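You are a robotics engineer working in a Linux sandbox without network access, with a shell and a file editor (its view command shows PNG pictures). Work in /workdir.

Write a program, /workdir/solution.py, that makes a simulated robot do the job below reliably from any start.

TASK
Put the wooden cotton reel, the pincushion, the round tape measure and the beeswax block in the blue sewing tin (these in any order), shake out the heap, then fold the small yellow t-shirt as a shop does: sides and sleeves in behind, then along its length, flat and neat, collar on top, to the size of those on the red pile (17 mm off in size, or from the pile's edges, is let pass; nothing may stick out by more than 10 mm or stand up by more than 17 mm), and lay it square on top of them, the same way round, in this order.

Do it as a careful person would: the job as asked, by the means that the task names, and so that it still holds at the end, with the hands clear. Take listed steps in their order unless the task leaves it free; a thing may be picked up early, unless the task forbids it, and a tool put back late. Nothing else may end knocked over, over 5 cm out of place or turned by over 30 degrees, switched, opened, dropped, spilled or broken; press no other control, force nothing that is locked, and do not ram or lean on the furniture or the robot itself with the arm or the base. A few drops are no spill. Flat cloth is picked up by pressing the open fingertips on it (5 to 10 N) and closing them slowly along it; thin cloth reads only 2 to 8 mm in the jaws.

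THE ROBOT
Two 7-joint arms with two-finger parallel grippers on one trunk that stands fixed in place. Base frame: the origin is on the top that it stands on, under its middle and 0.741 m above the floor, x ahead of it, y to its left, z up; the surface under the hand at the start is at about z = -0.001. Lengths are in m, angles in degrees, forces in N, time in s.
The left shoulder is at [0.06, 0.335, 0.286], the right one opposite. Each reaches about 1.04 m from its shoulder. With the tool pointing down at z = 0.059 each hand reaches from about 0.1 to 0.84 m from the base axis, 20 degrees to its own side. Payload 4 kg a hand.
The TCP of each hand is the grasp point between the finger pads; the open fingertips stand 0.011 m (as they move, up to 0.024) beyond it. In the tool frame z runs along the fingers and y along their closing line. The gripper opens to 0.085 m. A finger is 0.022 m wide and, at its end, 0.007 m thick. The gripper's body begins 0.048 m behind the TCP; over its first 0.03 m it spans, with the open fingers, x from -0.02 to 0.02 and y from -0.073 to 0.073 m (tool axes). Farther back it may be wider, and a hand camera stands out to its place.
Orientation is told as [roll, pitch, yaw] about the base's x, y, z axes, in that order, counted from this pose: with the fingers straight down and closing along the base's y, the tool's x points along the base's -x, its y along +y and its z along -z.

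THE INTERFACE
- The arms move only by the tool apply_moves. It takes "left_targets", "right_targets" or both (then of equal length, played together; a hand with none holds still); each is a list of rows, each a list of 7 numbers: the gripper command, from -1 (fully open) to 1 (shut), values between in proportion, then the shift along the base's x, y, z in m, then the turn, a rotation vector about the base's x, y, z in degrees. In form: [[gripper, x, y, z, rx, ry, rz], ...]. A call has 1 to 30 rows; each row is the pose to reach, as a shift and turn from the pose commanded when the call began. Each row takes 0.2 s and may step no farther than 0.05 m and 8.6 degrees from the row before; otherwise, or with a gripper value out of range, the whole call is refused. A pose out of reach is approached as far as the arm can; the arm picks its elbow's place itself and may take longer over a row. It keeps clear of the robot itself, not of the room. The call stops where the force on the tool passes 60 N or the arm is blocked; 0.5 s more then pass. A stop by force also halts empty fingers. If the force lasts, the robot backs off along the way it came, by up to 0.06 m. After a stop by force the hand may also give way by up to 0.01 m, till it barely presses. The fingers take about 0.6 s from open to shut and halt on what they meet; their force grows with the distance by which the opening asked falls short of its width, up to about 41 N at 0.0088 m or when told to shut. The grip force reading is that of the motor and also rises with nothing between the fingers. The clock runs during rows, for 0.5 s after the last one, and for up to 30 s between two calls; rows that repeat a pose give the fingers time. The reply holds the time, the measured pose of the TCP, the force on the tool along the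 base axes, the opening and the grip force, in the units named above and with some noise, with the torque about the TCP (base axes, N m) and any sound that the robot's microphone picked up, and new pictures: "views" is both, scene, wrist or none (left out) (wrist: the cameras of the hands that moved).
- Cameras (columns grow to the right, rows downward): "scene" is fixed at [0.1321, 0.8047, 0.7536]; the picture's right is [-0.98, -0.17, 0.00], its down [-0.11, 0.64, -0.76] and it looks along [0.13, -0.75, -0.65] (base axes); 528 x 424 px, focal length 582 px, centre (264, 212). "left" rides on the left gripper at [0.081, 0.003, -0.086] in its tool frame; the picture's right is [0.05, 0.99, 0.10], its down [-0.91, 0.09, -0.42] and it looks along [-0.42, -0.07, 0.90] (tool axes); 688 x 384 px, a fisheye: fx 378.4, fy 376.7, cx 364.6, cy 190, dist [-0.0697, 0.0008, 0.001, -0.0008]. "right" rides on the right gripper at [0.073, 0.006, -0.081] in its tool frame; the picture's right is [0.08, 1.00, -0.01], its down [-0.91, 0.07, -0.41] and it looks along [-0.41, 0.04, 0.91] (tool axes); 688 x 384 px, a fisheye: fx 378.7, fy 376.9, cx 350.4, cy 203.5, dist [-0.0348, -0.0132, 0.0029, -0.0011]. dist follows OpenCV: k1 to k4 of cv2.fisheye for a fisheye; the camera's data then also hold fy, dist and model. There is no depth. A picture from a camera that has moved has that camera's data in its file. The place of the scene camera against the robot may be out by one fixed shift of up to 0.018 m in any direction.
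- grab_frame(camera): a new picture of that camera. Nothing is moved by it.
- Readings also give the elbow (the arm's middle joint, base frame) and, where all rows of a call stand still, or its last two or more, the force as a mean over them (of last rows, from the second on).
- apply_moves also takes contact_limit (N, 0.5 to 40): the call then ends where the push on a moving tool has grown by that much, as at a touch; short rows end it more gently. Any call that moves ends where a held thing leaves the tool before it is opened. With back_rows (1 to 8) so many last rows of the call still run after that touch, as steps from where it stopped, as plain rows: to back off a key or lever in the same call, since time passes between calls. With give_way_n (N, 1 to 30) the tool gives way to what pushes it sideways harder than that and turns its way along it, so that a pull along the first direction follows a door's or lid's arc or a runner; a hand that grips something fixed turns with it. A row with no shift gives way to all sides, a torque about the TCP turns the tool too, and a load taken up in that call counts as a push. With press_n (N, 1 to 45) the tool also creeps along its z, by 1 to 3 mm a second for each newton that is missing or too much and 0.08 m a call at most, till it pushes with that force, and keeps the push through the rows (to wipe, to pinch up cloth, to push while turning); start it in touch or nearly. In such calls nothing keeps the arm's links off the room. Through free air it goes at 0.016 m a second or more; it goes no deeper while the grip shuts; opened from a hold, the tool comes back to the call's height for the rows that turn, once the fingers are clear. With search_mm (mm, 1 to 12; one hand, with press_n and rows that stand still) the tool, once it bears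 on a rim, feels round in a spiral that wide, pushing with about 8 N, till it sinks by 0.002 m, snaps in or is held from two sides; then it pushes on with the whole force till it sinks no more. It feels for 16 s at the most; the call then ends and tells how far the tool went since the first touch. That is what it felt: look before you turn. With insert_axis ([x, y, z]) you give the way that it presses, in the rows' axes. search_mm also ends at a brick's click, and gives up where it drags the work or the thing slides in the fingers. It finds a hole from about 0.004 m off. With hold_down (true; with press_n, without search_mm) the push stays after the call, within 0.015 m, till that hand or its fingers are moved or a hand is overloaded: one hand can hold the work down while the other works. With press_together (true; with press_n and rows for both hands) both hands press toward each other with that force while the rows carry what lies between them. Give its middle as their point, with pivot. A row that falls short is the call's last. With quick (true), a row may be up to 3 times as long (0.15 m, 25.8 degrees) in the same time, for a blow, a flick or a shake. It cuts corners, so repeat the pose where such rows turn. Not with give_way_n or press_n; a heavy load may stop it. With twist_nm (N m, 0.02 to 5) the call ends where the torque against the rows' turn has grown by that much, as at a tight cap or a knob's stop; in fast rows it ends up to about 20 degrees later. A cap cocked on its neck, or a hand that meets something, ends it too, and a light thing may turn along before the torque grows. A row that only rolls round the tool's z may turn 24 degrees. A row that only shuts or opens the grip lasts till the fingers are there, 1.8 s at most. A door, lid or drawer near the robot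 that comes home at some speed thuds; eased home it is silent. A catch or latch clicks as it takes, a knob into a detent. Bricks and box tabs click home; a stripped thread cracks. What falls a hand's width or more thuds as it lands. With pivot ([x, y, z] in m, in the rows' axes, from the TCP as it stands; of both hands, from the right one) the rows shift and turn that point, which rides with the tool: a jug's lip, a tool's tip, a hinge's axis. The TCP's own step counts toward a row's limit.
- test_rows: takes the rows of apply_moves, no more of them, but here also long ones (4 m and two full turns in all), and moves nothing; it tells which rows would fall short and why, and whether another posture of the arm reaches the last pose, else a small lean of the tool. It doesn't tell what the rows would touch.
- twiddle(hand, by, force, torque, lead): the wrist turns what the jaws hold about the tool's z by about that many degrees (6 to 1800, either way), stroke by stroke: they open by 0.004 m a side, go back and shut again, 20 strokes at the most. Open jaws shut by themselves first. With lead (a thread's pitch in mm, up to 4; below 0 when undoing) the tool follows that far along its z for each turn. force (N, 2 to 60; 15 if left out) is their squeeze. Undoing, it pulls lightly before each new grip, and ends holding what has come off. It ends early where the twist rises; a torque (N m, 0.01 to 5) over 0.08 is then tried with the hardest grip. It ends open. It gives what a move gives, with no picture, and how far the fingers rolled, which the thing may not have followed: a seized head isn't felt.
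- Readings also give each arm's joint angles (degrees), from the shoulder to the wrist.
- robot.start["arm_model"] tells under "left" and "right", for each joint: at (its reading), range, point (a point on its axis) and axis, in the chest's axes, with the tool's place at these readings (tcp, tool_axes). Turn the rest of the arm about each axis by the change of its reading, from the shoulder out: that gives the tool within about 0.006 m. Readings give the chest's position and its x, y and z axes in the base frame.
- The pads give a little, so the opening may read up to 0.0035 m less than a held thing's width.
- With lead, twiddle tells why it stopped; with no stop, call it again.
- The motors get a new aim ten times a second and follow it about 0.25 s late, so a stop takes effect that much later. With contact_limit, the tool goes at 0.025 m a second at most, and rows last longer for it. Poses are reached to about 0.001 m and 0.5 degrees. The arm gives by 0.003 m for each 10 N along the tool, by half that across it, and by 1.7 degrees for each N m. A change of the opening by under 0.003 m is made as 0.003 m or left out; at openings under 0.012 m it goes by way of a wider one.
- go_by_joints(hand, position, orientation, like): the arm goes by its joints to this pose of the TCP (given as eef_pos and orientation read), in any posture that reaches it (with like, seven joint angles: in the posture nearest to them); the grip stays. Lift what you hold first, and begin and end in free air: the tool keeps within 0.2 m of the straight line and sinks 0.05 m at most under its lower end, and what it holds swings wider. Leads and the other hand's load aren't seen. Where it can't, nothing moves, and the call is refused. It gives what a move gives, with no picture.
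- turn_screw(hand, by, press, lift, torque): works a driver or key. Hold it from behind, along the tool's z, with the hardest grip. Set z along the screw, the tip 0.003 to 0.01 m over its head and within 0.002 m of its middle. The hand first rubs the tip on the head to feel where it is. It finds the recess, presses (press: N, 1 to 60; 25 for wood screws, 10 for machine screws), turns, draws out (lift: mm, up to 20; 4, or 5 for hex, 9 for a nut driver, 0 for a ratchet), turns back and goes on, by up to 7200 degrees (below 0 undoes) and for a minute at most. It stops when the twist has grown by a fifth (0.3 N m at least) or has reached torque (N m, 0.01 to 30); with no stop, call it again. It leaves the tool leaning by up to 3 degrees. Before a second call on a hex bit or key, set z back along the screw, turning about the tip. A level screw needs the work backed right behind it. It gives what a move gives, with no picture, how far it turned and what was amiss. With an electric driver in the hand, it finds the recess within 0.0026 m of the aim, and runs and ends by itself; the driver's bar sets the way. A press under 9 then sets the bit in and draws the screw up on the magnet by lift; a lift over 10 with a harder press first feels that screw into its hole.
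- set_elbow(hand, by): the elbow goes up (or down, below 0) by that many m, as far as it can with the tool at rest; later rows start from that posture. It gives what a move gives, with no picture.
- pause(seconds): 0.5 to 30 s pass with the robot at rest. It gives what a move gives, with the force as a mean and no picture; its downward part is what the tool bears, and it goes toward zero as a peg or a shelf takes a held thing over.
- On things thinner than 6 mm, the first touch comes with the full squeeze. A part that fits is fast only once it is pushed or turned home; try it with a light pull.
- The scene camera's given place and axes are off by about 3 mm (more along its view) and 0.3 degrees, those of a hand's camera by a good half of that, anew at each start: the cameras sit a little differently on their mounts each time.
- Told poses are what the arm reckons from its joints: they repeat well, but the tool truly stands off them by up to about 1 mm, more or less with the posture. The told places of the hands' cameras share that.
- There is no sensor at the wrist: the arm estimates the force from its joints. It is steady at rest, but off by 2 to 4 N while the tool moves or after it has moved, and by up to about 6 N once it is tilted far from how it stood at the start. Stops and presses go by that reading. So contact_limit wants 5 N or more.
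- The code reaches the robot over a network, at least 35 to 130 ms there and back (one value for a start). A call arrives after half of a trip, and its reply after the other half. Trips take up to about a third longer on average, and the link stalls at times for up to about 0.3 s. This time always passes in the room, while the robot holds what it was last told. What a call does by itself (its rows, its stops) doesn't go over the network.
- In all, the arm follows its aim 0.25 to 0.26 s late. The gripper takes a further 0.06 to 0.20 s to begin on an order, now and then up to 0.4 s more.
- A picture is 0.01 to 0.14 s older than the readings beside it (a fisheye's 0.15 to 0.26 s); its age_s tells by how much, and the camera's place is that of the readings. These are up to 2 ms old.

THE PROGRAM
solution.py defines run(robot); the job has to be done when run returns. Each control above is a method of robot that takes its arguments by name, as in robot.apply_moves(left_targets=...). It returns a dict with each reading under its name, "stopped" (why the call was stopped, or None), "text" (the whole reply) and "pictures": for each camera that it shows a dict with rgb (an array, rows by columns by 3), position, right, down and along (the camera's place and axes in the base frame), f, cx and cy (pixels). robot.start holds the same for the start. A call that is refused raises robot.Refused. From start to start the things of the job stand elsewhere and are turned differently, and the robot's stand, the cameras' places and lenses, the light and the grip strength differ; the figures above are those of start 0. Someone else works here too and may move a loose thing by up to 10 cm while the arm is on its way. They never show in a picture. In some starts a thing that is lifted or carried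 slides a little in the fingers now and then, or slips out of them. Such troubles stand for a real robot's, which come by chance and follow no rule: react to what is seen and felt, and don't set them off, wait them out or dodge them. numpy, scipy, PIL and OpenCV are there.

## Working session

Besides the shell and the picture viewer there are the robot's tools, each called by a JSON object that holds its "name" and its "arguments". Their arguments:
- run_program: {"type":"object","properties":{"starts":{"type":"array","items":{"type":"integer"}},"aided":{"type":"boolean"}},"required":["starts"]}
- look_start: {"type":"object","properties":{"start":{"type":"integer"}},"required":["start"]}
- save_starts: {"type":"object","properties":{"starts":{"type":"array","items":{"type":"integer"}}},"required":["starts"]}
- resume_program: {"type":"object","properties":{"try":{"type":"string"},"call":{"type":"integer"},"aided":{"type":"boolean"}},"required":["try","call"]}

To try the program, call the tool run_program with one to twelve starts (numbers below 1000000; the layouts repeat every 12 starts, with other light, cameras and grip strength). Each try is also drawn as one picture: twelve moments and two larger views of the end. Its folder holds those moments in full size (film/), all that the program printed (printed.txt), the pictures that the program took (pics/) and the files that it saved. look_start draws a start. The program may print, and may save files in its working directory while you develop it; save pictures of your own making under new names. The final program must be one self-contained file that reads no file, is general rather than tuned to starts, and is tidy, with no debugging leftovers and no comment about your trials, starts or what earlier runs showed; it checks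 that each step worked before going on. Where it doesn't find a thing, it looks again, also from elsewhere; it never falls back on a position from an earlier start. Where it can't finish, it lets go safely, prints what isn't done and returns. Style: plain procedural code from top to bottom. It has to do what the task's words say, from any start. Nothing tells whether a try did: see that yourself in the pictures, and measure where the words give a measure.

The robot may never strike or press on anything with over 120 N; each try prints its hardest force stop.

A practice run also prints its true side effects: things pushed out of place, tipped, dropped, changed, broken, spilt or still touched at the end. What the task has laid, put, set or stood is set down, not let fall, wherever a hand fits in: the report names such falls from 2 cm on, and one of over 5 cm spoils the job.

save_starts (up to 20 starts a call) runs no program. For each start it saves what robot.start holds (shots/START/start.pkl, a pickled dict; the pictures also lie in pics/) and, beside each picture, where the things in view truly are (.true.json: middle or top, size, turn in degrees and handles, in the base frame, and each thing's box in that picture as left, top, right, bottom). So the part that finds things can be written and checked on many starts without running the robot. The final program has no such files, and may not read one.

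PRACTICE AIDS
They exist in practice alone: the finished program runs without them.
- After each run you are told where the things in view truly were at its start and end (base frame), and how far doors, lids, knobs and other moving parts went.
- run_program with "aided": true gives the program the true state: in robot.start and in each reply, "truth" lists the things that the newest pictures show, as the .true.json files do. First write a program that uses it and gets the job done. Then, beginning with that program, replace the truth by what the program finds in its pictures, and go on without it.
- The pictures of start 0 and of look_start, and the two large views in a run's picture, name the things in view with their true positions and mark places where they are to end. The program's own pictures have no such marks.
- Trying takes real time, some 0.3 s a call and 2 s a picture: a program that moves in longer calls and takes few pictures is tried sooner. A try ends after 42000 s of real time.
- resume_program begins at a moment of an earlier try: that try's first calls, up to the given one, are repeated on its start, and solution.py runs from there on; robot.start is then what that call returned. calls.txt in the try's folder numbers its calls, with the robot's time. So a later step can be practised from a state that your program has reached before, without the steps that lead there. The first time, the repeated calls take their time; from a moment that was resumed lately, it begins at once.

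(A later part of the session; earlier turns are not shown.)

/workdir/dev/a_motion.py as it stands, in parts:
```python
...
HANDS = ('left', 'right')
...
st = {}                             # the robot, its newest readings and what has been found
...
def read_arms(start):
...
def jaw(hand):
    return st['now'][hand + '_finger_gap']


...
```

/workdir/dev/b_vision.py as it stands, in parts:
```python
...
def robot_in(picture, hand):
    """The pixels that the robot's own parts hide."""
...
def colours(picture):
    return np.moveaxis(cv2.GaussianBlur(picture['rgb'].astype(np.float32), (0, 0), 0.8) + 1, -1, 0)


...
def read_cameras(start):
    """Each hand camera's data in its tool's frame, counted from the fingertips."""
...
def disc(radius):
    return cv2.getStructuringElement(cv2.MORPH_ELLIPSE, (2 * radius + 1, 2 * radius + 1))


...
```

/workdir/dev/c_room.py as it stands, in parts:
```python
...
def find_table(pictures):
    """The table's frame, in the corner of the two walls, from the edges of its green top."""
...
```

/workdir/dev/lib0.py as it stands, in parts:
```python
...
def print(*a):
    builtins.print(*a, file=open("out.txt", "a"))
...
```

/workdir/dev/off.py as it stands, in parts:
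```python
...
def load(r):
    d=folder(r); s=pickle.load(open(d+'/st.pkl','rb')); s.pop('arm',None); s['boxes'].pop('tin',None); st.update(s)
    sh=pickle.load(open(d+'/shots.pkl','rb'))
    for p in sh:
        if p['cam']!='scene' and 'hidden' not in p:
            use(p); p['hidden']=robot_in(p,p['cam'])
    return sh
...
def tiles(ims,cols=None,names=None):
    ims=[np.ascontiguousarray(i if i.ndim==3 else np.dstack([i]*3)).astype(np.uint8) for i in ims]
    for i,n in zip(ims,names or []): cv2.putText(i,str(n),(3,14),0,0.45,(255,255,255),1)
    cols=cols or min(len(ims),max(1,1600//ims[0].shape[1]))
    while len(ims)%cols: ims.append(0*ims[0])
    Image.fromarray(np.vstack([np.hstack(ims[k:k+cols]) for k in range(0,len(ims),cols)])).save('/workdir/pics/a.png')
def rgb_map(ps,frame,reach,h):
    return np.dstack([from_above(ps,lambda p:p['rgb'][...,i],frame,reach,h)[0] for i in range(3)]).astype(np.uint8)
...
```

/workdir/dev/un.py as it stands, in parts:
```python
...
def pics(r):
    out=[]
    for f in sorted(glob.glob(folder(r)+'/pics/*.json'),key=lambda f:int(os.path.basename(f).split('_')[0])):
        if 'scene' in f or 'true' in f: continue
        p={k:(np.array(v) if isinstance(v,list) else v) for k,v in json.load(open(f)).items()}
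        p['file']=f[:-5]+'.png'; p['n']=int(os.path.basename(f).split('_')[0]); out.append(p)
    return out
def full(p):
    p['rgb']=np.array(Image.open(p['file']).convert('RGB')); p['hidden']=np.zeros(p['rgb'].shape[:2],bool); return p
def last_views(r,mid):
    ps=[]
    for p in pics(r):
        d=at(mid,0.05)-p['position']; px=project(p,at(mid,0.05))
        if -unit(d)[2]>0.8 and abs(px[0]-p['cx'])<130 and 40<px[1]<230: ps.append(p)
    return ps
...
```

```bash
cd /workdir; cat dev/off.py; cat dev/un.py; cat dev/g_job.py
```

```text
"""offline access to the solution's functions"""
import sys,pickle,glob,os,json
from PIL import Image
for _f in ('a_motion','b_vision','c_room','d_things','e_cloth','f_pile','g_job','y_params'):
    if os.path.exists(f'/workdir/dev/{_f}.py'): exec(compile(open(f'/workdir/dev/{_f}.py').read(),f'/workdir/dev/{_f}.py','exec'))
np.set_printoptions(precision=3,suppress=True,linewidth=200)
_s=pickle.load(open('/workdir/shots/0/start.pkl','rb')); read_arms(_s)
def folder(r): return sorted(glob.glob('/workdir/runs/'+r.replace('.','_start')) or glob.glob(f'/workdir/runs/{r}*'))[-1]
def load(r):
    d=folder(r); s=pickle.load(open(d+'/st.pkl','rb')); s.pop('arm',None); s['boxes'].pop('tin',None); st.update(s)
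    sh=pickle.load(open(d+'/shots.pkl','rb'))
    for p in sh:
        if p['cam']!='scene' and 'hidden' not in p:
            use(p); p['hidden']=robot_in(p,p['cam'])
    return sh
def use(p):
    st['now']=p['reading']; st['gap']=p.get('gap') or {h:jaw(h) for h in HANDS}
def tiles(ims,cols=None,names=None):
    ims=[np.ascontiguousarray(i if i.ndim==3 else np.dstack([i]*3)).astype(np.uint8) for i in ims]
    for i,n in zip(ims,names or []): cv2.putText(i,str(n),(3,14),0,0.45,(255,255,255),1)
    cols=cols or min(len(ims),max(1,1600//ims[0].shape[1]))
    while len(ims)%cols: ims.append(0*ims[0])
    Image.fromarray(np.vstack([np.hstack(ims[k:k+cols]) for k in range(0,len(ims),cols)])).save('/workdir/pics/a.png')
def rgb_map(ps,frame,reach,h):
    return np.dstack([from_above(ps,lambda p:p['rgb'][...,i],frame,reach,h)[0] for i in range(3)]).astype(np.uint8)
def cloth_at(sh,call,frame,h=0.004,back=6):
    ps=[p for p in sh if call-back<=p['call']<=call]; use(ps[-1]); st['cloth'],known=cloth_map(ps,frame,h); return outline_of(st['cloth'])
_src=open('/workdir/dev/z_dev.py').read(); exec(_src[_src.index('def why'):]); log=print
import re
def groups_of(r):
    sh=load(r); groups=[]; cur=[]
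    for l in open(folder(r)+'/out.txt'):
        if ' apply ' in l or l.startswith('## see_pile'): cur=[]
        m=re.search(r'snap#(\d+)',l)
        if m: cur.append(sh[int(m[1])])
        if l.startswith('## see_cloth') and cur: groups.append(cur); cur=[]
    return groups
def shirt(ps): return [x for p in ps for x in p['truth'] or [] if 'yellow' in x['name']][0]
def T(u,v,h=0): return out_of(st['table'],(u,v),h)
"""top views of unaided runs"""
exec(open('/workdir/dev/off.py').read())
def pics(r):
    out=[]
    for f in sorted(glob.glob(folder(r)+'/pics/*.json'),key=lambda f:int(os.path.basename(f).split('_')[0])):
        if 'scene' in f or 'true' in f: continue
        p={k:(np.array(v) if isinstance(v,list) else v) for k,v in json.load(open(f)).items()}
        p['file']=f[:-5]+'.png'; p['n']=int(os.path.basename(f).split('_')[0]); out.append(p)
    return out
def full(p):
    p['rgb']=np.array(Image.open(p['file']).convert('RGB')); p['hidden']=np.zeros(p['rgb'].shape[:2],bool); return p
def last_views(r,mid):
    ps=[]
    for p in pics(r):
        d=at(mid,0.05)-p['position']; px=project(p,at(mid,0.05))
        if -unit(d)[2]>0.8 and abs(px[0]-p['cx'])<130 and 40<px[1]<230: ps.append(p)
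    return ps
def top(r,x,y,z,yaw):
    global CELL
    st['table_z']=z-0.0055; fr=np.array([x,y,yaw]); p=full(last_views(r,fr)[-1])
    yl=cv2.morphologyEx(((from_above([p],yellowness,fr,REACH,0.054)[0]>0.22)&(np.abs(grid(REACH,CELL))<[0.14,0.125]).all(2)).astype(np.uint8),cv2.MORPH_OPEN,disc(3))
    o=outline_of(cv2.morphologyEx(filled(outline_of(yl)).astype(np.uint8),cv2.MORPH_CLOSE,disc(14)))
    pk,o=packet_of(fr,o)
    CELL=0.0008; im=rgb_map([p],pk,0.15,0.054); CELL=0.002
    c=(len(im)-1)//2; cv2.rectangle(im,(c-114,c-137),(c+114,c+137),(255,255,255),1)
    print(r,p['n'],pk,np.ptp(o,axis=0))
    return im[::-1,::-1]


# ---------------------------------------------------------------- the job

def best_frame(frames, costs, judge, good, apart):
    """The best of some frames by their rough costs, together with what a closer look by `judge` adds."""
    tried = []
    while len(tried) < 20 and len(frames) and min(tried, default=(np.inf,))[0] > costs.min() + good + 5 * len(tried):
        frame = frames[costs.argmin()]
        tried.append((costs.min() + judge(frame), *frame))
        different = length(frames[:, :2] - frame[:2]) + 0.002 * np.abs(frames[:, 2] - frame[2]) > apart
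        frames, costs = frames[different], costs[different]
    expect(tried, 'there is no room on the table')
    return np.array(min(tried)[1:])


def reach_cost(hand, places, x, y, *outs):
    """A rough cost for a hand to pinch at a spot, best with the first of these bearings, for each of many folding places."""
    leans, outs = np.radians([0, 16, -16, 25, -25, 35, -35])[:, None, None, None], np.array(outs)[:, None]
    tips = np.c_[placed(places, np.array([(x, y)]))[:, 0], np.zeros(len(places))]
    span = length(tips + (TIP + WRIST) * (np.sin(leans) * heading(places[:, 2] + outs + 90) + np.cos(leans) * UP) - shoulder(hand))
    costs = lack(span, 0.28, 0.015) + lack(-span, -0.68, 0.012) + lack(-span, -0.712, 0.001) + 6 * leans[..., 0] ** 2
    costs += np.abs(outs - outs[0]) / 3 + lack(length(tips[:, :2] - shoulder(hand)[:2]), 0.27, 0.008)
    return costs.min((0, 1)) + lack(np.abs(beside(st['board'], BOARD, tips)), 0.048, 0.009)


def pinching_cost(places, first, second):
    """The same for both hands at two spots."""
    return np.minimum(*(reach_cost('left', places, *a) + reach_cost('right', places, *b) for a, b in ((first, second), (second, first))))


def folding_cost(place):
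    st['place'], cost = place, plan_length(shifted(place, 0.012), outline_of(filled(STRIP)))['cost']
    for side in (-1, 1):
        cost += plan_side(place, outline_of(filled(OPEN)), side, side * WIDTH / 2)['cost'] if cost < BARRED else BARRED
    return cost


def opening_cost(across):
    st['across'] = across
    return plan_shoulders(outline_of(filled(ACROSS)))['cost']


def choose_place():
    """Choose where to fold, with room for the open shirt and its edges in reach, and where to lay it across first."""
    places = np.array([shifted(st['table'], along, out, yaw - 90) for along in np.arange(0.25, TABLE[0] - 0.25, 0.015)
                       for out in np.arange(0.25, 0.5, 0.015) for yaw in range(-40, 41, 10)])
    places = places[free_room(placed(places, RIM - [0.13, 0]), but='pile').min(1) > 0]
    room = free_room(placed(places, outline_of(filled(OPEN))[::20])).min(1)
    places, room = places[room > 0], room[room > 0]
    costs = lack(room, 0.035, 0.006) + lack(free_room(placed(places, OPEN[[3, 5, 6, 8]])), 0.085, 0.012).sum(1)
    costs += (places[:, 2] / 20) ** 2 + ((places[:, 2] + 90 - st['table'][2]) / 15) ** 2
    costs += pinching_cost(places, (0.2, 0.07, 0, 35), (0.2, -0.07, 0, -35))
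    for side in (-1, 1):
        costs += pinching_cost(places, (-0.16, 0.16 * side, 90 * side, 125 * side, 170 * side), (0.11, 0.24 * side, 90 * side))
    st['place'] = best_frame(places, costs, folding_cost, 40, 0.03)
    shifts = lattice((-0.08, -0.06), (0.08, 0.06), 13)
    places = np.array([shifted(st['place'], *shift) for shift in shifts])
    costs = lack(free_room(placed(places, ACROSS)).min(1), 0.06, 0.008) + (length(shifts) / 0.03) ** 2
    costs += pinching_cost(places, (-0.058, 0.235, 82, 57), (0.17, -0.008, 12, -13))
    st['across'] = best_frame(places, costs, opening_cost, 30, 0.025)


def see_heap():
    """Search the table for the yellow shirt, and give a frame at it and its outline."""
    for frame in [st['place'], st['pile']] + [shifted(st['table'], along, 0.4) for along in (0.35, 1.1)]:
        with contextlib.suppress(Failed):
            outline = see_cloth(frame, patch(frame, (-0.3, -0.15), (0, 0.15)), 0.01)
            middle = shifted(frame, *outline.mean(0))
            if level(middle) < PILE[2] and np.abs(outline).max() < REACH - 0.01:
                return frame, outline
            return middle, see_cloth(middle, patch(middle, (-0.15, -0.15), (0.15, 0.15)), level(middle) + 0.01)
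    raise Failed('the yellow shirt is not to be seen')


def parking_cost(goal):
    """What it costs to take the tin to a place and back, and to fold while it stands there."""
    cost = 2 * plan_tin(st['tin'], goal)['cost'] + 2 * plan_tin(goal, st['tin'])['cost']
    if cost < BARRED:
        st['boxes']['tin'] = (goal, (*TIN[:2], TIN_FULL))
        cost += folding_cost(st['place'])
        del st['boxes']['tin']
    return cost


def parking_place(heap):
    """A place for the tin that is out of the way of the folding and of the way from there to the pile."""
    home = st['tin']
    goals = np.array([np.r_[shifted(st['table'], along, out)[:2], home[2] + wrap(st['table'][2] + yaw - home[2], 180)]
                      for along in np.arange(0.1, TABLE[0], 0.025) for out in np.arange(0.09, TABLE[1], 0.025) for yaw in (0, 45, 90, 135)])
    goals = goals[free_room(placed(goals, footprint(TIN))).min(1) > 0.008]
    steps = np.linspace(home, goals, 18)
    walls = placed(steps, np.array([(TIN[0] / 2, 0), (-TIN[0] / 2, 0)]))
    astray = np.linspace(walls[0], walls[-1], len(walls)) - walls
    swept = (placed(steps, footprint(TIN))[:, :, None] + astray[:, :, :, None])[1:]
    room = np.minimum(free_room(swept), beside(*heap, swept)).min((0, 2, 3))
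    frames = best_landing(shifted(st['place'], -0.13, 0, 180))['frames']
    busy = [(st['place'], (0.47, 0.52)), (st['board'], BOARD)] + [(frame, PILE) for frame in frames[::2]]
    clear = np.min([beside(*box, swept[-1, :, 0]).min(1) for box in busy], 0)
    costs = lack(room, 0.02, 0.003) + lack(clear, 0.07, 0.012) + 5 * length(goals[:, :2] - home[:2]) + np.abs(goals[:, 2] - home[2]) / 60
    spans = np.array([length(walls - shoulder(hand)[:2]) for hand in HANDS])
    costs += (lack(spans, 0.25, 0.01) + lack(-spans, -0.66, 0.005) + lack(into(st['table'], walls).min(-1), 0.1, 0.01)).max(1).min((0, 2))
    return best_frame(goals, costs, parking_cost, 30 + folding_cost(st['place']), 0.1)


def spread(frame, outline, tip):
    """Pick the shirt up by a tip, shake it out and lay it open, face down; give its frame and outline."""
    st['loose'] = frame[2] + bearing(tip - outline.mean(0)) + 100
    take_tip(frame, outline, tip)
    st['loose'] = st['place'][2]
    take_tail()
    outline = lay_across()
    plain, mirrored = likeness(outline, ACROSS), likeness(outline, ACROSS * [1, -1])
    st['loose'] = st['place'][2] - 80 if mirrored > max(plain, 0.73) and print_shows(outline) else None
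    expect(plain > 0.86, 'the shirt is still tangled')
    expect(not print_shows(outline), 'the shirt lies face up')
    follow(pinch(plan_shoulders(outline)))
    release()
    outline = see_cloth(st['place'], patch(st['place'], (-0.21, -0.22), (0.22, 0.22)))
    st['loose'] = st['place'][2] + (-90 if print_shows(outline) else 90)
    expect(not print_shows(outline), 'the shirt lies face up')
    frame, outline = lined_up(st['place'], outline)
    expect(overlap(outline, OPEN) > 0.88, 'the shirt does not lie open')
    return frame, outline


def fold(frame, outline):
    """Fold the open shirt's sides in and its collar end over, and brush that out; give the folded shirt's frame."""
    xs, line = np.linspace(-0.17, 0.13, 13), -WIDTH / 2
    for side in (-1, 1):
        lead_cloth(plan_side(frame, outline, side, line))
        outline = see_cloth(frame, patch(frame, (-0.21, -0.11), (0.23, 0.17 - 0.06 * side)), 0.01)
        expect(np.abs(edge(outline, xs, side) - line).max() < 0.033, 'a side is not folded in straight')
        line = np.median(edge(outline, xs, side)) + WIDTH
    lead_cloth(plan_length(frame, outline))
    packet, _ = see_packet(shifted(frame, -0.13, 0, 180))
    for height in (0.02, 0.014):
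        stroke(packet, (0.015, 0), (0.125, 0), height + level(out_of(packet, (0.06, 0))), 0.06, (90, 55, 125), rise=0.008)
        packet, outline = see_packet(packet)
        if np.ptp(outline[:, 0]) > 0.21:
            break
    _, shift = bulge(outline)
    st['loose'] = packet[2] + bearing(-shift)
    expect(abs(shift[1]) < 0.025, 'a sleeve sticks out')
    return packet


def make_room():
    """Choose where to fold and carry the tin out of the way."""
    see_pile()
    st.setdefault('home', st['pile'].copy())
    st.setdefault('tin home', st['tin'])
    choose_place()
    frame, outline = see_heap()
    move_tin(parking_place((shifted(frame, *(outline.min(0) + outline.max(0)) / 2), np.ptp(outline, axis=0))))


def put_shirt_away():
    """Shake out, fold and lay the shirt.

    After a mishap it is taken by its far corner on the side st['loose'], or by a sleeve if that is None.
    """
    frame, outline = see_heap()
    if 'loose' not in st:
        tip = outline[(length(outline - outline.mean(0)) - 0.2 * length(outline - into(frame, st['board']))).argmax()]
    elif st['loose'] is None:
        tip = sleeve_tip(outline)
    else:
        tip = far_corner(frame, outline, st['loose'])
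    lay_on_pile(fold(*spread(frame, outline, tip)))


def put_pile_back():
    if 'home' in st and pile_miss(st['home']) > 0.04:
        push_pile(st['home'], see_pile if st['left undone'] else see_stack)
        expect(pile_miss(st['home']) < 0.045, 'it does not get there')


def put_tin_back():
    if 'tin home' in st:
        move_tin(st['tin home'])
        fill_tin()


def attempt(what, step, times):
    """Try a step up to so many times, letting go after each mishap; False if it is left undone."""
    for _ in range(times):
        try:
            step()
            return True
        except Failed as trouble:
            print('Trouble with %s: %s' % (what, trouble))
            release()
    st['left undone'].append(what)
    return False


def run(robot):
    st.clear()
    st.update({'robot': robot, 'now': robot.start, 'boxes': {}, 'table_z': -0.004, 'left undone': []})
    st['gap'] = {hand: jaw(hand) for hand in HANDS}
    read_arms(robot.start)
    read_cameras(robot.start)
    steps = [('finding the things', survey, 3), ('filling the tin', fill_tin, 3), ('making room to fold', make_room, 3),
             ('folding the shirt onto the pile', put_shirt_away, 30)]
    while steps and attempt(*steps.pop(0)):
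        pass
    st['left undone'] += [what for what, _, _ in steps]
    attempt('putting the pile back', put_pile_back, 2)
    attempt('putting the tin back', put_tin_back, 3)
    print('Not done: ' + '; '.join(st['left undone']) if st['left undone'] else 'Done.')
```

```bash
cd /workdir; cat > /tmp/t1.py <<'E'
exec(open('/workdir/dev/off.py').read())
s=pickle.load(open('/workdir/shots/2015/start.pkl','rb'))
st.update(now=s,boxes={},table_z=-0.004); st['gap']={h:jaw(h) for h in HANDS}; read_arms(s); read_cameras(s)
ps=[dict(s['pictures'][h],hidden=robot_in(s['pictures'][h],h)) for h in HANDS]
find_table(ps); print(st['table'])
print(pickle.load(open('/workdir/runs/055_start131/st.pkl','rb'))['table'])
ims=[]
for p in ps:
    red,green,blue=colours(p)
    top = cv2.morphologyEx(((green > 1.13 * red) & (green > 1.08 * blue) & (green > 40)).astype(np.uint8), cv2.MORPH_OPEN, disc(2))
    ims+=[p['rgb'],top*255]
tiles(ims,2)
E
python3 /tmp/t1.py; ls shots | wc -l; ls shots | tr '\n' ' '
```

```text
[ 1.08  -0.862 91.5  ]
[  0.886  -0.305 124.25 ]
46
0 1 10 103 104 107 11 115 116 119 12 128 140 16 19 2 20 2015 23 24 28 3 31 32 35 4 43 44 47 5 55 56 59 6 67 68 7 71 79 8 80 83 9 91 92 95 
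```

View /workdir/pics/a.png

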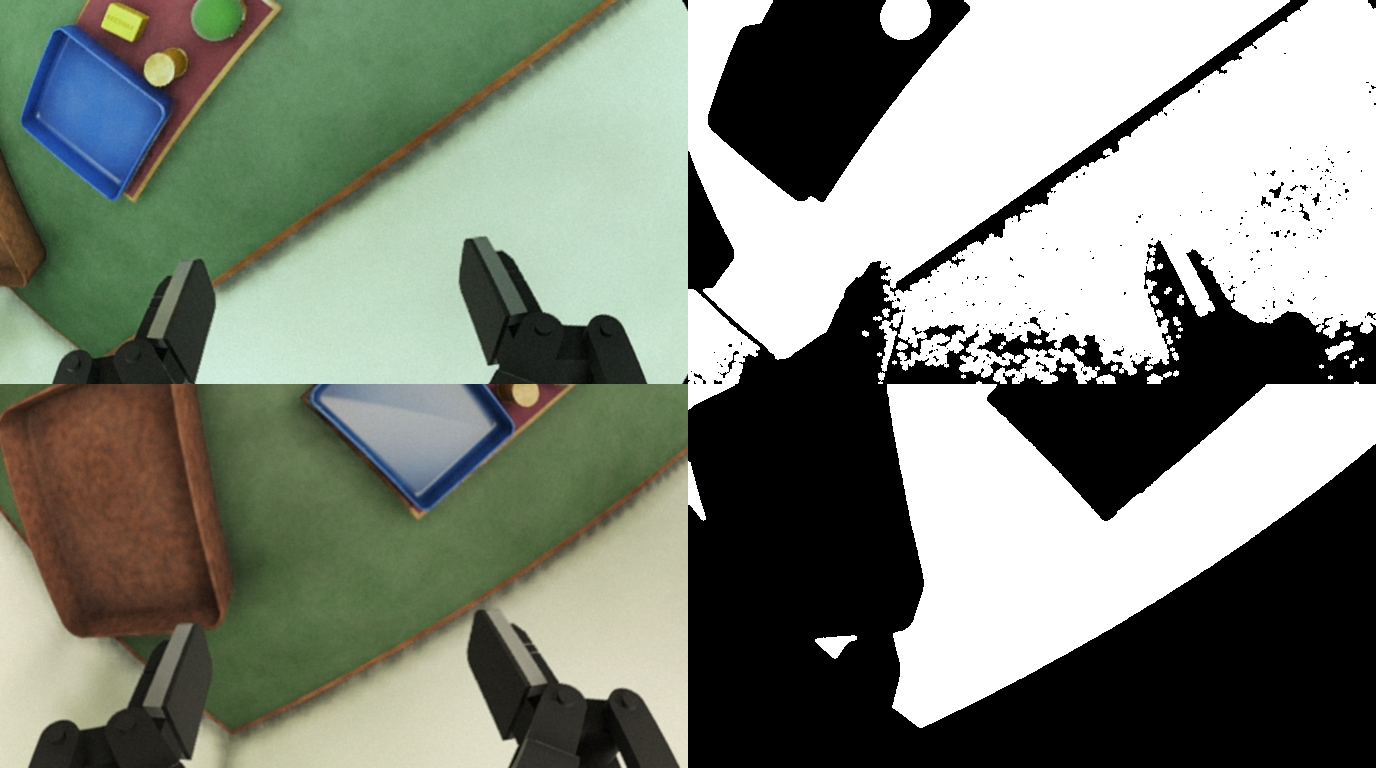

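```bash
cd /workdir; cat > /tmp/u64.py <<'E'
exec(open('/workdir/dev/un.py').read())
D={2004:(0.066,0.523,0.005,-8),2005:(0.127,0.534,-0.001,-5),2006:(0.132,0.533,0.003,-6),2007:(0.201,0.503,-0.004,4),2008:(0.191,-0.096,0.003,10),2009:(0.15,0.512,0.004,-14),2010:(0.164,0.522,0.004,8),2011:(-0.113,0.128,-0.002,48),2012:(0.256,0.353,-0.003,-25),2013:(-0.014,0.503,0.002,17),2014:(0.172,0.509,0.0,-10)}
tiles([top('064.%d'%k,*v) for k,v in D.items()],4,list(D))
E
python3 /tmp/u64.py
```

```text
064.2004 443 [ 0.08   0.524 -9.233] [0.228 0.177]
064.2005 493 [ 0.126  0.528 -6.981] [0.224 0.177]
064.2006 343 [ 0.141  0.537 -5.969] [0.226 0.18 ]
064.2007 397 [0.206 0.502 3.955] [0.226 0.176]
064.2008 473 [ 0.206 -0.095 11.421] [0.226 0.178]
064.2009 334 [  0.159   0.515 -12.844] [0.229 0.184]
064.2010 454 [ 0.167  0.534 10.64 ] [0.221 0.193]
064.2011 618 [-0.111  0.143 46.505] [0.232 0.194]
064.2012 377 [  0.268   0.35  -24.494] [0.234 0.19 ]
064.2013 341 [-0.011  0.507 15.356] [0.22  0.174]
064.2014 337 [ 0.177  0.499 -7.229] [0.227 0.169]
```

View /workdir/pics/a.png

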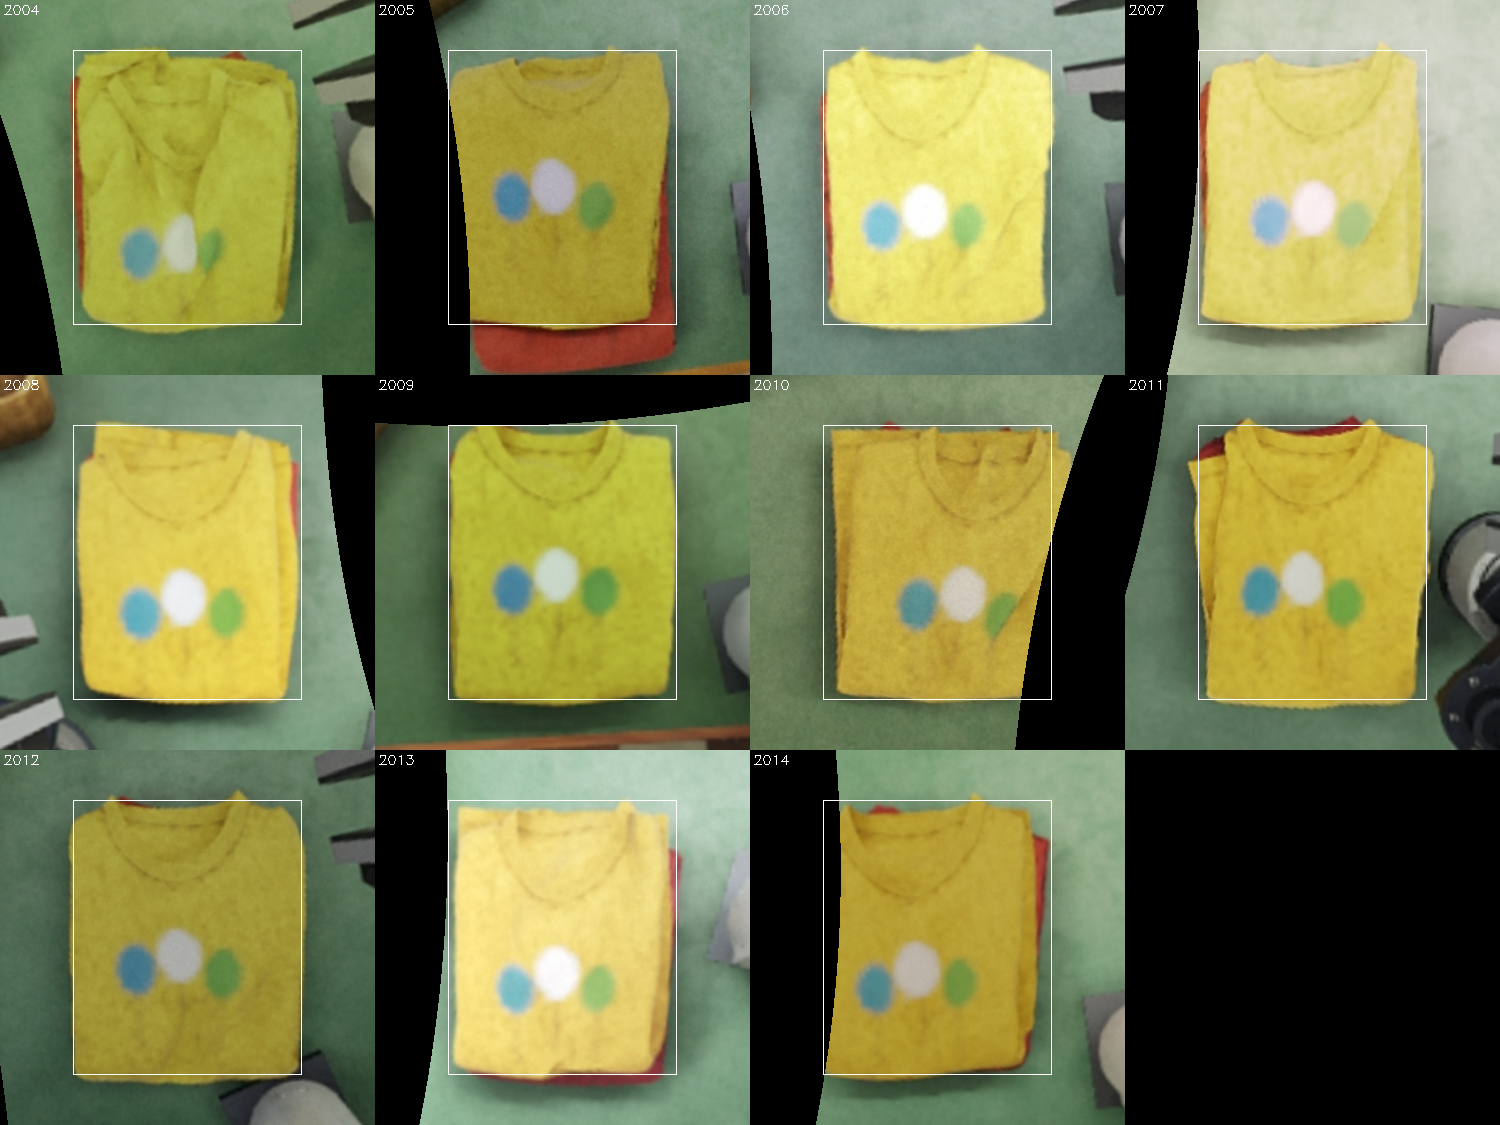

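```bash
cd /workdir; cat dev/f_pile.py
```

```text
# ---------------------------------------------------------------- onto the pile

GRIP_DEPTH = 0.02                   # how far in from its edge the folded shirt is pinched
SHORT = 0.03                        # how far short of its place it is laid first, so that the pile's corners show
AXLE = 0.044                        # how far behind its middle it turns when it is trailed
BODY = (0.2, 0.176)                 # a folded shirt without its collar
CORNERS, RIM = footprint(PILE, 1), footprint(PILE, 5)
NEAT = 0.016                        # how far the shirt's edges may seem to be off those of the pile
FLAT = 0.017                        # how far a part of it may stand up
CREST = 0.0025                      # what a height map smooths off the top of a hump
DRAG_RADIUS = 0.058                 # how far from its middle the pile's drag on the table acts

# Where the pile can be pushed, and the way into it there.
SPOTS = np.array([(x, side * PILE[1] / 2, -90 * side) for side in (-1, 1) for x in (-0.075, 0, 0.075)]
                 + [(end * PILE[0] / 2, y, 90 + 90 * end) for end in (-1, 1) for y in (-0.06, 0, 0.06)])


def see_pile():
    """Find the frame of the pile's top shirt, with x toward its collar and away from its print."""
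    pictures = view(patch(st['pile'], (-0.14, -0.12), (0.14, 0.12), PILE[2]), (0.4, 0.48), steep=4)
    frame, score = find(pictures, 'pile', st['pile'], 0.12)
    expect(score > SURE, 'the red pile is not to be seen')
    red, cells = from_above(pictures, redness, frame, 0.14, 0.034)[0], grid(0.14, CELL)
    inner = (np.abs(cells) < 0.07).all(2)
    red = red > 0.45 * np.median(red[inner])
    if cells[inner & ~red][:, 0].sum() > 0:
        frame, red = shifted(frame, 0, 0, 180), red[::-1, ::-1]
    exact = packet_of(frame, outline_of(red))[0]
    st['pile'][:] = exact if length(exact[:2] - frame[:2]) < 0.015 and abs(exact[2] - frame[2]) < 4 else frame


def off_body(frame, points):
    return beside(shifted(frame, -0.009), BODY, points)


def follow_pile(ways=(1, 1, 1)):
    """Correct x, y and yaw of the pile's top shirt by what the newest pictures show of it beside the yellow one."""
    red, known = from_above(st['pictures'], redness, st['pile'], 0.2, 0.036)
    cells, yellow = grid(0.2, CELL), outline_of(cv2.dilate(cloth_map(st['pictures'], st['pile'], 0.036)[0], disc(1)))
    expect(yellow is not None, 'the yellow shirt is not on the pile')
    known &= (cells[..., 0] < 0.06) & ~filled(cv2.convexHull(yellow.astype(np.float32))[:, 0], 0.2)
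    over_table = free_room(out_of(st['pile'], cells), but='pile') > 0
    votes = np.where(red > 0.7, 0.4 + 0.6 * over_table, -1) * known         # the floor has red tiles
    shifts = np.array([np.insert(grid(0.05, CELL), 2, yaw, axis=2) for yaw in range(-12, 13)])
    bodies = [off_body(np.array([0, 0, yaw]), grid(0.15, CELL)) < 0 for yaw in shifts[:, 0, 0, 2]]
    scores = [cv2.matchTemplate(votes.astype(np.float32), body.astype(np.float32), cv2.TM_CCORR) for body in bodies]
    st['pile'][:] = shifted(st['pile'], *shifts.reshape(-1, 3)[(scores - length(shifts * [1500, 1500, 3])).argmax()] * ways)


def see_packet(near):
    height, st['loose'] = level(near) + 0.012, near[2]
    outline = see_cloth(near, patch(near, (-0.14, -0.12), (0.14, 0.12), height), height, (0.42, 0.5), steep=5)
    outline = outline_of(cv2.morphologyEx(filled(outline).astype(np.uint8), cv2.MORPH_CLOSE, disc(14)))     # the print may reach an edge
    expect(print_shows(outline), 'the front of the shirt is not on top')
    rough = best_fit(outline, CORNERS, 36)
    packet, outline = packet_of(shifted(near, *rough), into(rough, outline))
    expect(overlap(outline, CORNERS) > 0.75, 'the folded shirt is out of shape')
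    return packet, outline


def fold_edge(outline):
    return np.median(edge(outline[:, ::-1], np.linspace(-0.06, 0.06, 7), -1))


def routes(packet, goal):
    """The frames along many routes on which the shirt, drawn by its fold, follows like a trailer to the goal.

    Each is made of a straight, a bend, a straight, a bend and a straight; a radius above zero bends to the left.
    """
    radii = np.outer((1, -1), (0.07, 0.095, 0.125, 0.17, 0.25)).ravel()
    lead, first, second, last = np.transpose([*itertools.product(np.arange(0, 0.25, 0.04), radii, radii, (0, 0.03, 0.08, 0.15, 0.22, 0.3))])
    yaw = packet[2] + 180
    between = out_of(goal, np.c_[AXLE + last, -second]) - out_of(packet, np.c_[AXLE - lead, -first])
    slant = np.arcsin(np.clip((second - first) / length(between), -1, 1))
    across = bearing(between) - np.degrees(slant)
    bends = [np.abs(radius) * np.radians(np.sign(radius) * angle % 360)
             for radius, angle in ((first, across - yaw), (second, goal[2] + 180 - across))]
    legs = [(lead, np.inf), (bends[0], first), (length(between) * np.cos(slant), np.inf), (bends[1], second), (last, np.inf)]
    left, place = np.linspace(0, sum(long for long, _ in legs), 40), out_of(packet, (AXLE, 0))
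    for long, radius in legs:
        part = np.clip(left, 0, long)
        angle = np.degrees(part / radius)
        left, place, yaw = left - long, place + (part * np.sinc(angle / 360))[..., None] * heading(yaw + angle / 2), yaw + angle
    return np.dstack([(place + AXLE * heading(yaw))[..., :2], yaw - 180])[:, np.abs(slant) < 1.5]


def best_route(packet, pile):
    """The frames along a short, smooth route with room round it that brings the folded shirt onto a pile."""
    frames = routes(packet, shifted(pile, SHORT))
    swept = placed(frames[1:], RIM)
    steps, turns = length(np.diff(frames[..., :2], axis=0)), np.radians(np.diff(frames[..., 2], axis=0))
    near = np.clip(1 - beside(pile, PILE, swept).min(2) / 0.06, 0.0, 2.5)
    room = free_room(swept, but='pile').min(2)
    crowded = lack(room, 0.025, 0.002) + lack(room, 0.005, 0.0005)
    costs = (steps * (10 + 20 * near + crowded) + turns ** 2 / steps * (0.1 + 8 * near + (turns / steps / 12) ** 4)).sum(0)
    return {'cost': costs.min(), 'frames': frames[:, costs.argmin()], 'pile': pile}


def best_landing(packet):
    """The best route onto the pile, which may be turned toward it where room is short."""
    def turned(yaw):
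        pile = shifted(st['home'], 0, np.clip(yaw / 500, -0.022, 0.022), yaw)
        room = free_room(out_of(pile, RIM), but='pile').min()
        return dearer(best_route(packet, pile), (yaw != 0) * (20 + abs(yaw) / 4 + lack(room, 0.005, 0.001)))

    return cheapest(map(turned, (0, -22, 22, -31, 31, -40, 40)), 55)


def pushed(x, y, way, far):
    """How a folded shirt shifts and turns in its own frame when a spot of it is moved this far."""
    along, across, _ = heading(way).T
    spin = (x * across - y * along) / (DRAG_RADIUS ** 2 + x * x + y * y)
    angle = np.degrees(spin * far)
    drift = (along + spin * y) * heading(angle / 2).T + (across - spin * x) * heading(angle / 2 + 90).T
    return np.c_[(far * np.sinc(angle / 360) * drift[:2]).T, angle]


def plan_push(x, y, way, far):
    """A plan to push the pile with the side of the fingers, whose tips reach down to its lowest shirt."""
    shifts = pushed(x, y, np.full(3, way), np.linspace(0, far, 3))
    first, middle, last = (shifted(shifted(st['pile'], *shift), x, y, way) for shift in shifts)
    stations = ((first, 0.02, 0.14, 25), (first, 0.02, 0.07, 8), (first, 0.02, 0, 0), (middle, 0, 0, 0), (last, 0, 0, 0),
                (last, 0.02, 0.003, 0), (last, 0.02, 0.14, 25))

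    def planned(lean, hand):
        path = [(out_of(frame, (-back - FINGER / 2, 0), 0.006 + abs(lean) / 5000 + up),
                 turn(lean * heading(frame[2])) @ tool(frame[2], 11, frame[2]), slack) for frame, back, up, slack in stations]
        return dearer(plan_either_way({hand: path}, 0.01), abs(lean) / 5)

    return cheapest(itertools.starmap(planned, itertools.product((0, 18, -18, 32, -32, 44, -44), HANDS)), 20)


def push(spot):
    """Push the pile (x, y, way, how far) and note where that should leave it."""
    best = plan_push(*spot)
    begin(best)
    (hand, path), = best['path'].items()
    if move({hand: [(*path[0], 0.01), path[1]]}) and move({hand: [path[2]]}, contact_limit=6):
        move({hand: path[3:]}, 0.015)
        st['pile'][:] = shifted(st['pile'], *pushed(*np.transpose([spot]))[0])
    else:
        move({hand: path[1::-1]})


def next_push(goal, failed):
    """The first of the two pushes that bring the pile nearest to a frame, at another spot than the failed ones."""
    reach = [plan_push(*spot, 0.04)['cost'] + BARRED * sum(all(spot[:2] == other[:2]) for other in failed) for spot in SPOTS]
    which, slant, far = np.transpose([*itertools.product(range(len(SPOTS)), (0, -20, 20), np.r_[0, 0.012:0.11:0.006])])
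    pushes = np.c_[SPOTS[which.astype(int)] + np.outer(slant, (0, 0, 1)), far]
    shifts, costs = pushed(*pushes.T), (far > 0) * (3 + np.take(reach, which.astype(int)) / 10 + 20 * far + np.abs(slant) / 20)
    misses = (length(placed(shifts, shifts[:, :2]) - into(st['pile'], goal)) / 0.005) ** 2
    misses += ((shifts[:, 2:] + shifts[:, 2] - wrap(goal[2] - st['pile'][2])) / 2) ** 2
    room = free_room(out_of(st['pile'], placed(shifts, RIM)), but='pile').min(1)
    cramped = lack(room, min(0.015, room[0], free_room(out_of(goal, RIM), but='pile').min()), 0.002)
    for _ in range(8):
        best = pushes[((misses + costs).min(1) + costs + cramped + BARRED * (far == 0)).argmin()]
        if plan_push(*best)['cost'] < BARRED:
            return best
        costs += BARRED * (far > 0) * (pushes[:, :3] == best[:3]).all(1)
    raise Failed('the pile is out of reach')


def pile_miss(goal):
    return length(st['pile'][:2] - goal[:2]) + abs(wrap(st['pile'][2] - goal[2])) / 400


def push_pile(goal, see, first=None):
    """Push the pile as near to a frame as it gets, after a first push if one is given; `see` finds it anew."""
    box, failed = st['boxes'].pop('pile'), []
    for pushes in range(7):
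        if first is None and pile_miss(goal) < 0.017 + 0.002 * pushes:
            break
        with contextlib.suppress(Failed):
            failed.append(first or next_push(goal, failed))
            push(failed[-1])
            failed.clear()
            see()
        first = None
    st['boxes']['pile'] = box


def plan_transfer(packet, outline):
    """A plan to drag the folded shirt low along the best route, lifting its fold only over the pile's edge."""
    packet = shifted(packet, fold_edge(outline) + PILE[0] / 2)
    frames, grip = best_route(packet, st['pile'])['frames'], np.array([(GRIP_DEPTH - PILE[0] / 2, 0)])
    places = placed(frames, grip)[:, 0]
    gone = np.cumsum(length(np.diff(places, axis=0, prepend=places[:1])))
    crease = beside(st['pile'], PILE, placed(frames, grip + np.outer((-0.08, 0, 0.08), (0, 1))))
    first, rim = (gone[off > -0.005].max(initial=0) for off in (crease.min(1), crease[:, 1]))
    nodes = np.linspace(0, gone[-1], 2 + int(gone[-1] / 0.04))
    heights = np.interp(nodes, [first - 0.12, first - 0.035, min(rim + 0.015, gone[-1] - 0.05), gone[-1]], [0.035, 0.1, 0.1, PILE[2] + 0.02])
    frames = np.column_stack([np.interp(nodes, gone, column) for column in frames.T])
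    places, outs = placed(frames, grip)[:, 0], frames[:, 2] + 180
    path = [(at(place, height), tool(angle + 90), 58) for place, height, angle in zip(places, heights, outs)]
    end, axes, _ = path.pop()
    path += [(end + far * heading(outs[-1]), axes, 35) for far in (0, 0.06)]
    plans = (plan_pinch({hand: (at(places[0], 0.004), outs[0])}, {hand: path[1:]}, 2 * GRIP_DEPTH) for hand in HANDS)
    return dict(cheapest(plans), frames=frames, places=places)


def lay_down(hand, spot, looks=0):
    """Let go of the shirt at a spot (x, y, way out) of the top red one; with looks, hop after that where it is dragged along."""
    axes = upright(hand)

    def over_spot(far, height):
        return out_of(shifted(st['pile'], *spot), (far, 0), PILE[2] + height), axes, 46

    for _ in range(looks):
        st['pictures'] = [look(hand)]
        follow_pile((1, 0, 0))
        far = length((over_spot(0, 0)[0] - pose(hand)[0])[:2])
        if far < 0.006 or into(st['table'], st['pile'])[1] > TABLE[1] - 0.1:
            break
        carry({hand: [over_spot(-far, 0.02 + 1.2 * far), over_spot(-far / 3, 0.02 + 1.2 * far), over_spot(0, 0.02)]}, pace=0.015)
    carry({hand: [over_spot(0, 0.012)]})
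    move({hand: [(None, None, 0.025)]})
    carry({hand: [over_spot(0.035, 0.024), over_spot(0.035, 0.12)]}, pace=0.02)


def draw(best, spot, looks=0):
    """Draw the shirt as planned and lay it down at a spot of the pile; False if it does not get there."""
    try:
        (hand, path), = pinch(best).items()
        kept(follow({hand: path[:-1]}, 0.025))
        lay_down(hand, spot, looks)
        return True
    except Failed as trouble:
        print('Trouble with drawing the shirt: %s' % trouble)
        release()
        return False


def transfer(packet):
    """Draw the folded shirt onto the pile, taking it anew where it slips out on the way."""
    for _ in range(4):
        best = plan_transfer(*see_packet(packet))
        if draw(best, (GRIP_DEPTH + SHORT - PILE[0] / 2, 0, 180), looks=4):
            return
        away = length(best['places'] - pose(*best['path'])[0][:2])
        packet = best['frames'][away.argmin() if away.min() < 0.04 else 0]
        if pile_miss(packet) < 0.12:
            return
    raise Failed('the shirt does not get onto the pile')


def off_edges(packet, outline):
    """How far the shirt's edges lie from those of the pile, at the most."""
    points = into(st['pile'], out_of(packet, outline))
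    return np.abs([points.max(0), -points.min(0)] - CORNERS[0]).max()


def off_square(packet, outline):
    """The same for its edges and corners."""
    return max(off_edges(packet, outline), np.abs(into(st['pile'], out_of(packet, 0.7 * CORNERS)) - 0.7 * CORNERS).max())


def tug(packet, outline, allowed):
    """Draw the shirt square on the pile by the best spot of its fold; False if there is no need or no gain.

    Its sides are taken only where it lies far off, since there the upper half may come alone.
    """
    sides = (-1, 1) if off_edges(packet, outline) > NEAT else ()
    spots = [(edge(outline[:, ::-1], y, -1) + GRIP_DEPTH, y, 180) for y in np.linspace(-0.05, 0.05, 11)]
    spots += [(x, edge(outline, x, side) - side * GRIP_DEPTH, 90 * side) for side in sides for x in np.linspace(-0.06, 0.04, 11)]
    tugs = [(*spot, slant, far) for spot in spots for slant in range(-50, 51, 5) for far in np.arange(0.004, 0.1, 0.002)]
    x, y, out, slant, far = np.transpose(tugs)
    shifts = pushed(x, y, out + slant, far)
    costs = (length(shifts[:, :2] - into(packet, st['pile'])) / 0.003) ** 2 + ((shifts[:, 2] - wrap(st['pile'][2] - packet[2])) / 1.7) ** 2
    i = (costs + (slant / 35) ** 2 + np.where(out == 180, (y / 0.04) ** 2, 4)).argmin()
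    if off_square(packet, outline) < max(allowed, off_square(shifted(packet, *shifts[i]), outline) + 0.004):
        return False
    start, stretch = shifted(packet, x[i], y[i], out[i]), 0.004 + 0.25 * min(far[i], 0.04)
    end = shifted(shifted(shifted(packet, *shifts[i]), x[i], y[i], out[i]), stretch)
    path = [(out_of(end, (beyond, 0), PILE[2] + 0.02), tool(end[2] + 90), 35) for beyond in (0, 0.035)]
    best = cheapest(plan_pinch({hand: (at(start, 0.004), start[2])}, {hand: path}, 2 * GRIP_DEPTH) for hand in HANDS)
    draw(best, (*into(st['pile'], end), end[2] - st['pile'][2]))
    return best['cost'] < BARRED


def see_stack():
    """Look at the shirt on the pile and at the red one under it; give the shirt's frame and outline."""
    packet, outline = see_packet(st['pile'])
    follow_pile()
    return packet, outline


def bulge(outline, longer=0.005):
    """The point that sticks out farthest from a folded shirt, which may be so much too long, and the shift that would bring it in."""
    right, left = (np.median(edge(outline, np.linspace(-0.085, 0.085, 18), side)) for side in (-1, 1))
    shifts = np.clip(outline, (fold_edge(outline), right), (outline[:, 0].min() + PILE[0] + longer, left)) - outline
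    worst = length(shifts) > length(shifts).max() - CELL
    worst &= length(outline - outline[length(shifts).argmax()]) < 0.04
    return outline[worst].mean(0), shifts[length(shifts).argmax()]


def smooth_out():
    """Pat the shirt on the pile flat and stroke in what sticks out; give its frame and outline."""
    packet, _ = see_packet(st['pile'])
    for spot in itertools.product(np.linspace(-0.076, 0.076, 5), (-0.056, 0, 0.056)):
        stroke(packet, spot, spot, PILE[2] + 0.005)
    for spot in itertools.product((0.054, -0.006, -0.066), np.linspace(0.058, -0.058, 5)):
        stroke(packet, spot, spot, PILE[2] + 0.005, closings=(0, 45, 135, 90))
    packet, outline = see_packet(st['pile'])
    for spring in (0.008, 0.012, 0.016):
        point, shift = bulge(outline)
        if length(shift) > 0.007:
            start, end, pleat = point + np.outer((0.022, 0.022 + length(shift) + spring, 0.077), unit(shift))
            stroke(packet, start, end, PILE[2] + 0.006, closings=bearing(shift) + np.array([0, 45, -45, 90]))
            stroke(packet, pleat, pleat, PILE[2] + 0.005)
            packet, outline = see_packet(st['pile'])
    return packet, outline


def hump(packet, outline):
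    """The spot where the shirt on the pile stands up most, and how far it does so above the general level."""
    pictures = side_by_side(patch(packet, (-0.13, -0.11), (0.13, 0.11), PILE[2] + 0.018))
    heights, sure = relief(pictures, packet, 0.13, PILE[2] + np.arange(-0.006, 0.056, 0.001))
    pieces, count = ndimage.label(ndimage.binary_opening(sure & ndimage.binary_erosion(filled(outline, 0.13), disc(3)), disc(2)))
    expect(count, 'the height of the shirt is not to be seen')
    sizes = np.bincount(pieces[pieces > 0])
    sure = sizes[pieces] > 0.2 * sizes.max()
    usual, top = np.percentile(heights[sure], (50, 99.5))
    return grid(0.13, CELL)[sure][blurred(1.0 * (sure & (heights >= top)), 3)[sure].argmax()], top + CREST - usual


def flatten(packet, outline):
    """Pat down the highest spots of the shirt on the pile; give its frame, its outline and how far it stands up."""
    spot, height = hump(packet, outline)
    for _ in range(4):
        if height > FLAT - 0.004:
            spot = np.clip(spot, 0.02 - CORNERS[0], CORNERS[0] - 0.02)
            stroke(packet, spot, spot, PILE[2] + 0.005, 0.012, (0, 45, 135, 90))
            packet, outline = see_packet(st['pile'])
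            spot, height = hump(packet, outline)
    return packet, outline, height


def check_stack(packet, outline, allowed):
    expect(np.abs(np.ptp(outline, axis=0) - PILE[:2]).max() < allowed, 'the shirt is not of the size of the red ones')
    expect(off_edges(packet, outline) < allowed, 'the shirt does not lie square on the pile')


def lay_on_pile(packet):
    """Turn the pile toward the folded shirt if need be, draw the shirt onto it, square them and push the pile back."""
    see_pile()
    landing = best_landing(packet)['pile']
    st['boxes']['shirt'] = (packet, PILE)
    push_pile(landing, see_pile)
    del st['boxes']['shirt']
    landing = st['pile'].copy()
    transfer(packet)
    slipped = -into(landing, st['pile'])[0]
    if slipped > 0.012:
        see_stack()
        push_pile(landing, see_stack, (-PILE[0] / 2, 0, 0, slipped + 0.004))
    packet, outline = see_stack()
    for allowed in (0.008, 0.0105, 0.012, 0.013):
        if tug(packet, outline, allowed):
            packet, outline = see_packet(st['pile'])
    check_stack(packet, outline, 2 * NEAT)
    under = (*into(packet, st['pile']), st['pile'][2] - packet[2])
    push_pile(st['home'], lambda: np.copyto(st['pile'], shifted(see_packet(st['pile'])[0], *under)))
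    packet, outline = smooth_out()
    for allowed in (0.014, 0.015):
        if tug(packet, outline, allowed):
            packet, outline = smooth_out()
    packet, outline, height = flatten(packet, outline)
    expect(height < FLAT, 'a part of the shirt stands up')
    expect(length(bulge(outline, NEAT)[1]) < 0.0105, 'a part of the shirt sticks out')
    check_stack(packet, outline, NEAT)
    print('The folded shirt measures %.0f by %.0f mm, stands up by %.0f mm and lies within %.0f mm of the edges of the pile.'
          % (*1000 * np.ptp(outline, axis=0), 1000 * height, 1000 * off_edges(packet, outline)))
```

```bash
cd /workdir; cat /tmp/rs.py; cat runs/064_start2005/printed.txt; cat > /tmp/s5.py <<'E'
exec(open('/workdir/dev/un.py').read())
r='064.2005'; st['table_z']=-0.001-0.0055; fr=np.array([0.116,0.533,-8])
ps=last_views(r,fr); print([p['n'] for p in ps]); print([p['n'] for p in pics(r)])
CELL=0.0015
ims=[]
for p in ps:
    im=rgb_map([full(p)],fr,0.19,0.048); c=(len(im)-1)//2; cv2.rectangle(im,(c-61,c-73),(c+61,c+73),(255,255,255),1); ims.append(im[::-1,::-1])
tiles(ims,6,[p['n'] for p in ps])
E
python3 /tmp/s5.py
```

```text
exec(open('/workdir/dev/un.py').read())
ims=[];names=[]
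for k,(x,y,z,yaw) in {1013:(0.179,0.505,-0.001,-14),1015:(-0.111,0.146,0.004,43)}.items():
    st['table_z']=z-0.0055; fr=np.array([x,y,yaw]); ps=[full(p) for p in last_views(f'057.{k}',fr) if p['position'][2]>0.36]
    ps=[p for p in ps if (from_above([p],yellowness,fr,0.07,0.054)[0]>0.22).mean()>0.6 and p['n']<560]
    for p in ps[:1]+ps[-6:]:
        CELL=0.0015; ims.append(rgb_map([p],fr,0.165,0.054)[::-1,::-1]); names.append(f"{k}:{p['n']}"); CELL=0.002
tiles(ims,7,names)
The folded shirt measures 228 by 184 mm, stands up by 10 mm and lies within 10 mm of the edges of the pile.
Done.
[18, 98, 100, 224, 232, 241, 265, 274, 276, 283, 284, 294, 305, 313, 315, 321, 325, 393, 395, 406, 471, 473, 475, 477, 479, 485, 487, 489, 491, 493]
[0, 0, 2, 15, 18, 20, 31, 34, 47, 52, 65, 69, 81, 84, 96, 98, 100, 103, 105, 109, 122, 125, 128, 139, 141, 156, 157, 171, 173, 186, 188, 200, 205, 216, 222, 224, 232, 234, 241, 243, 245, 253, 255, 257, 259, 265, 267, 274, 276, 283, 284, 294, 305, 313, 315, 321, 323, 325, 327, 393, 395, 406, 471, 473, 475, 477, 479, 485, 487, 489, 491, 493, 495, 506, 508]
```

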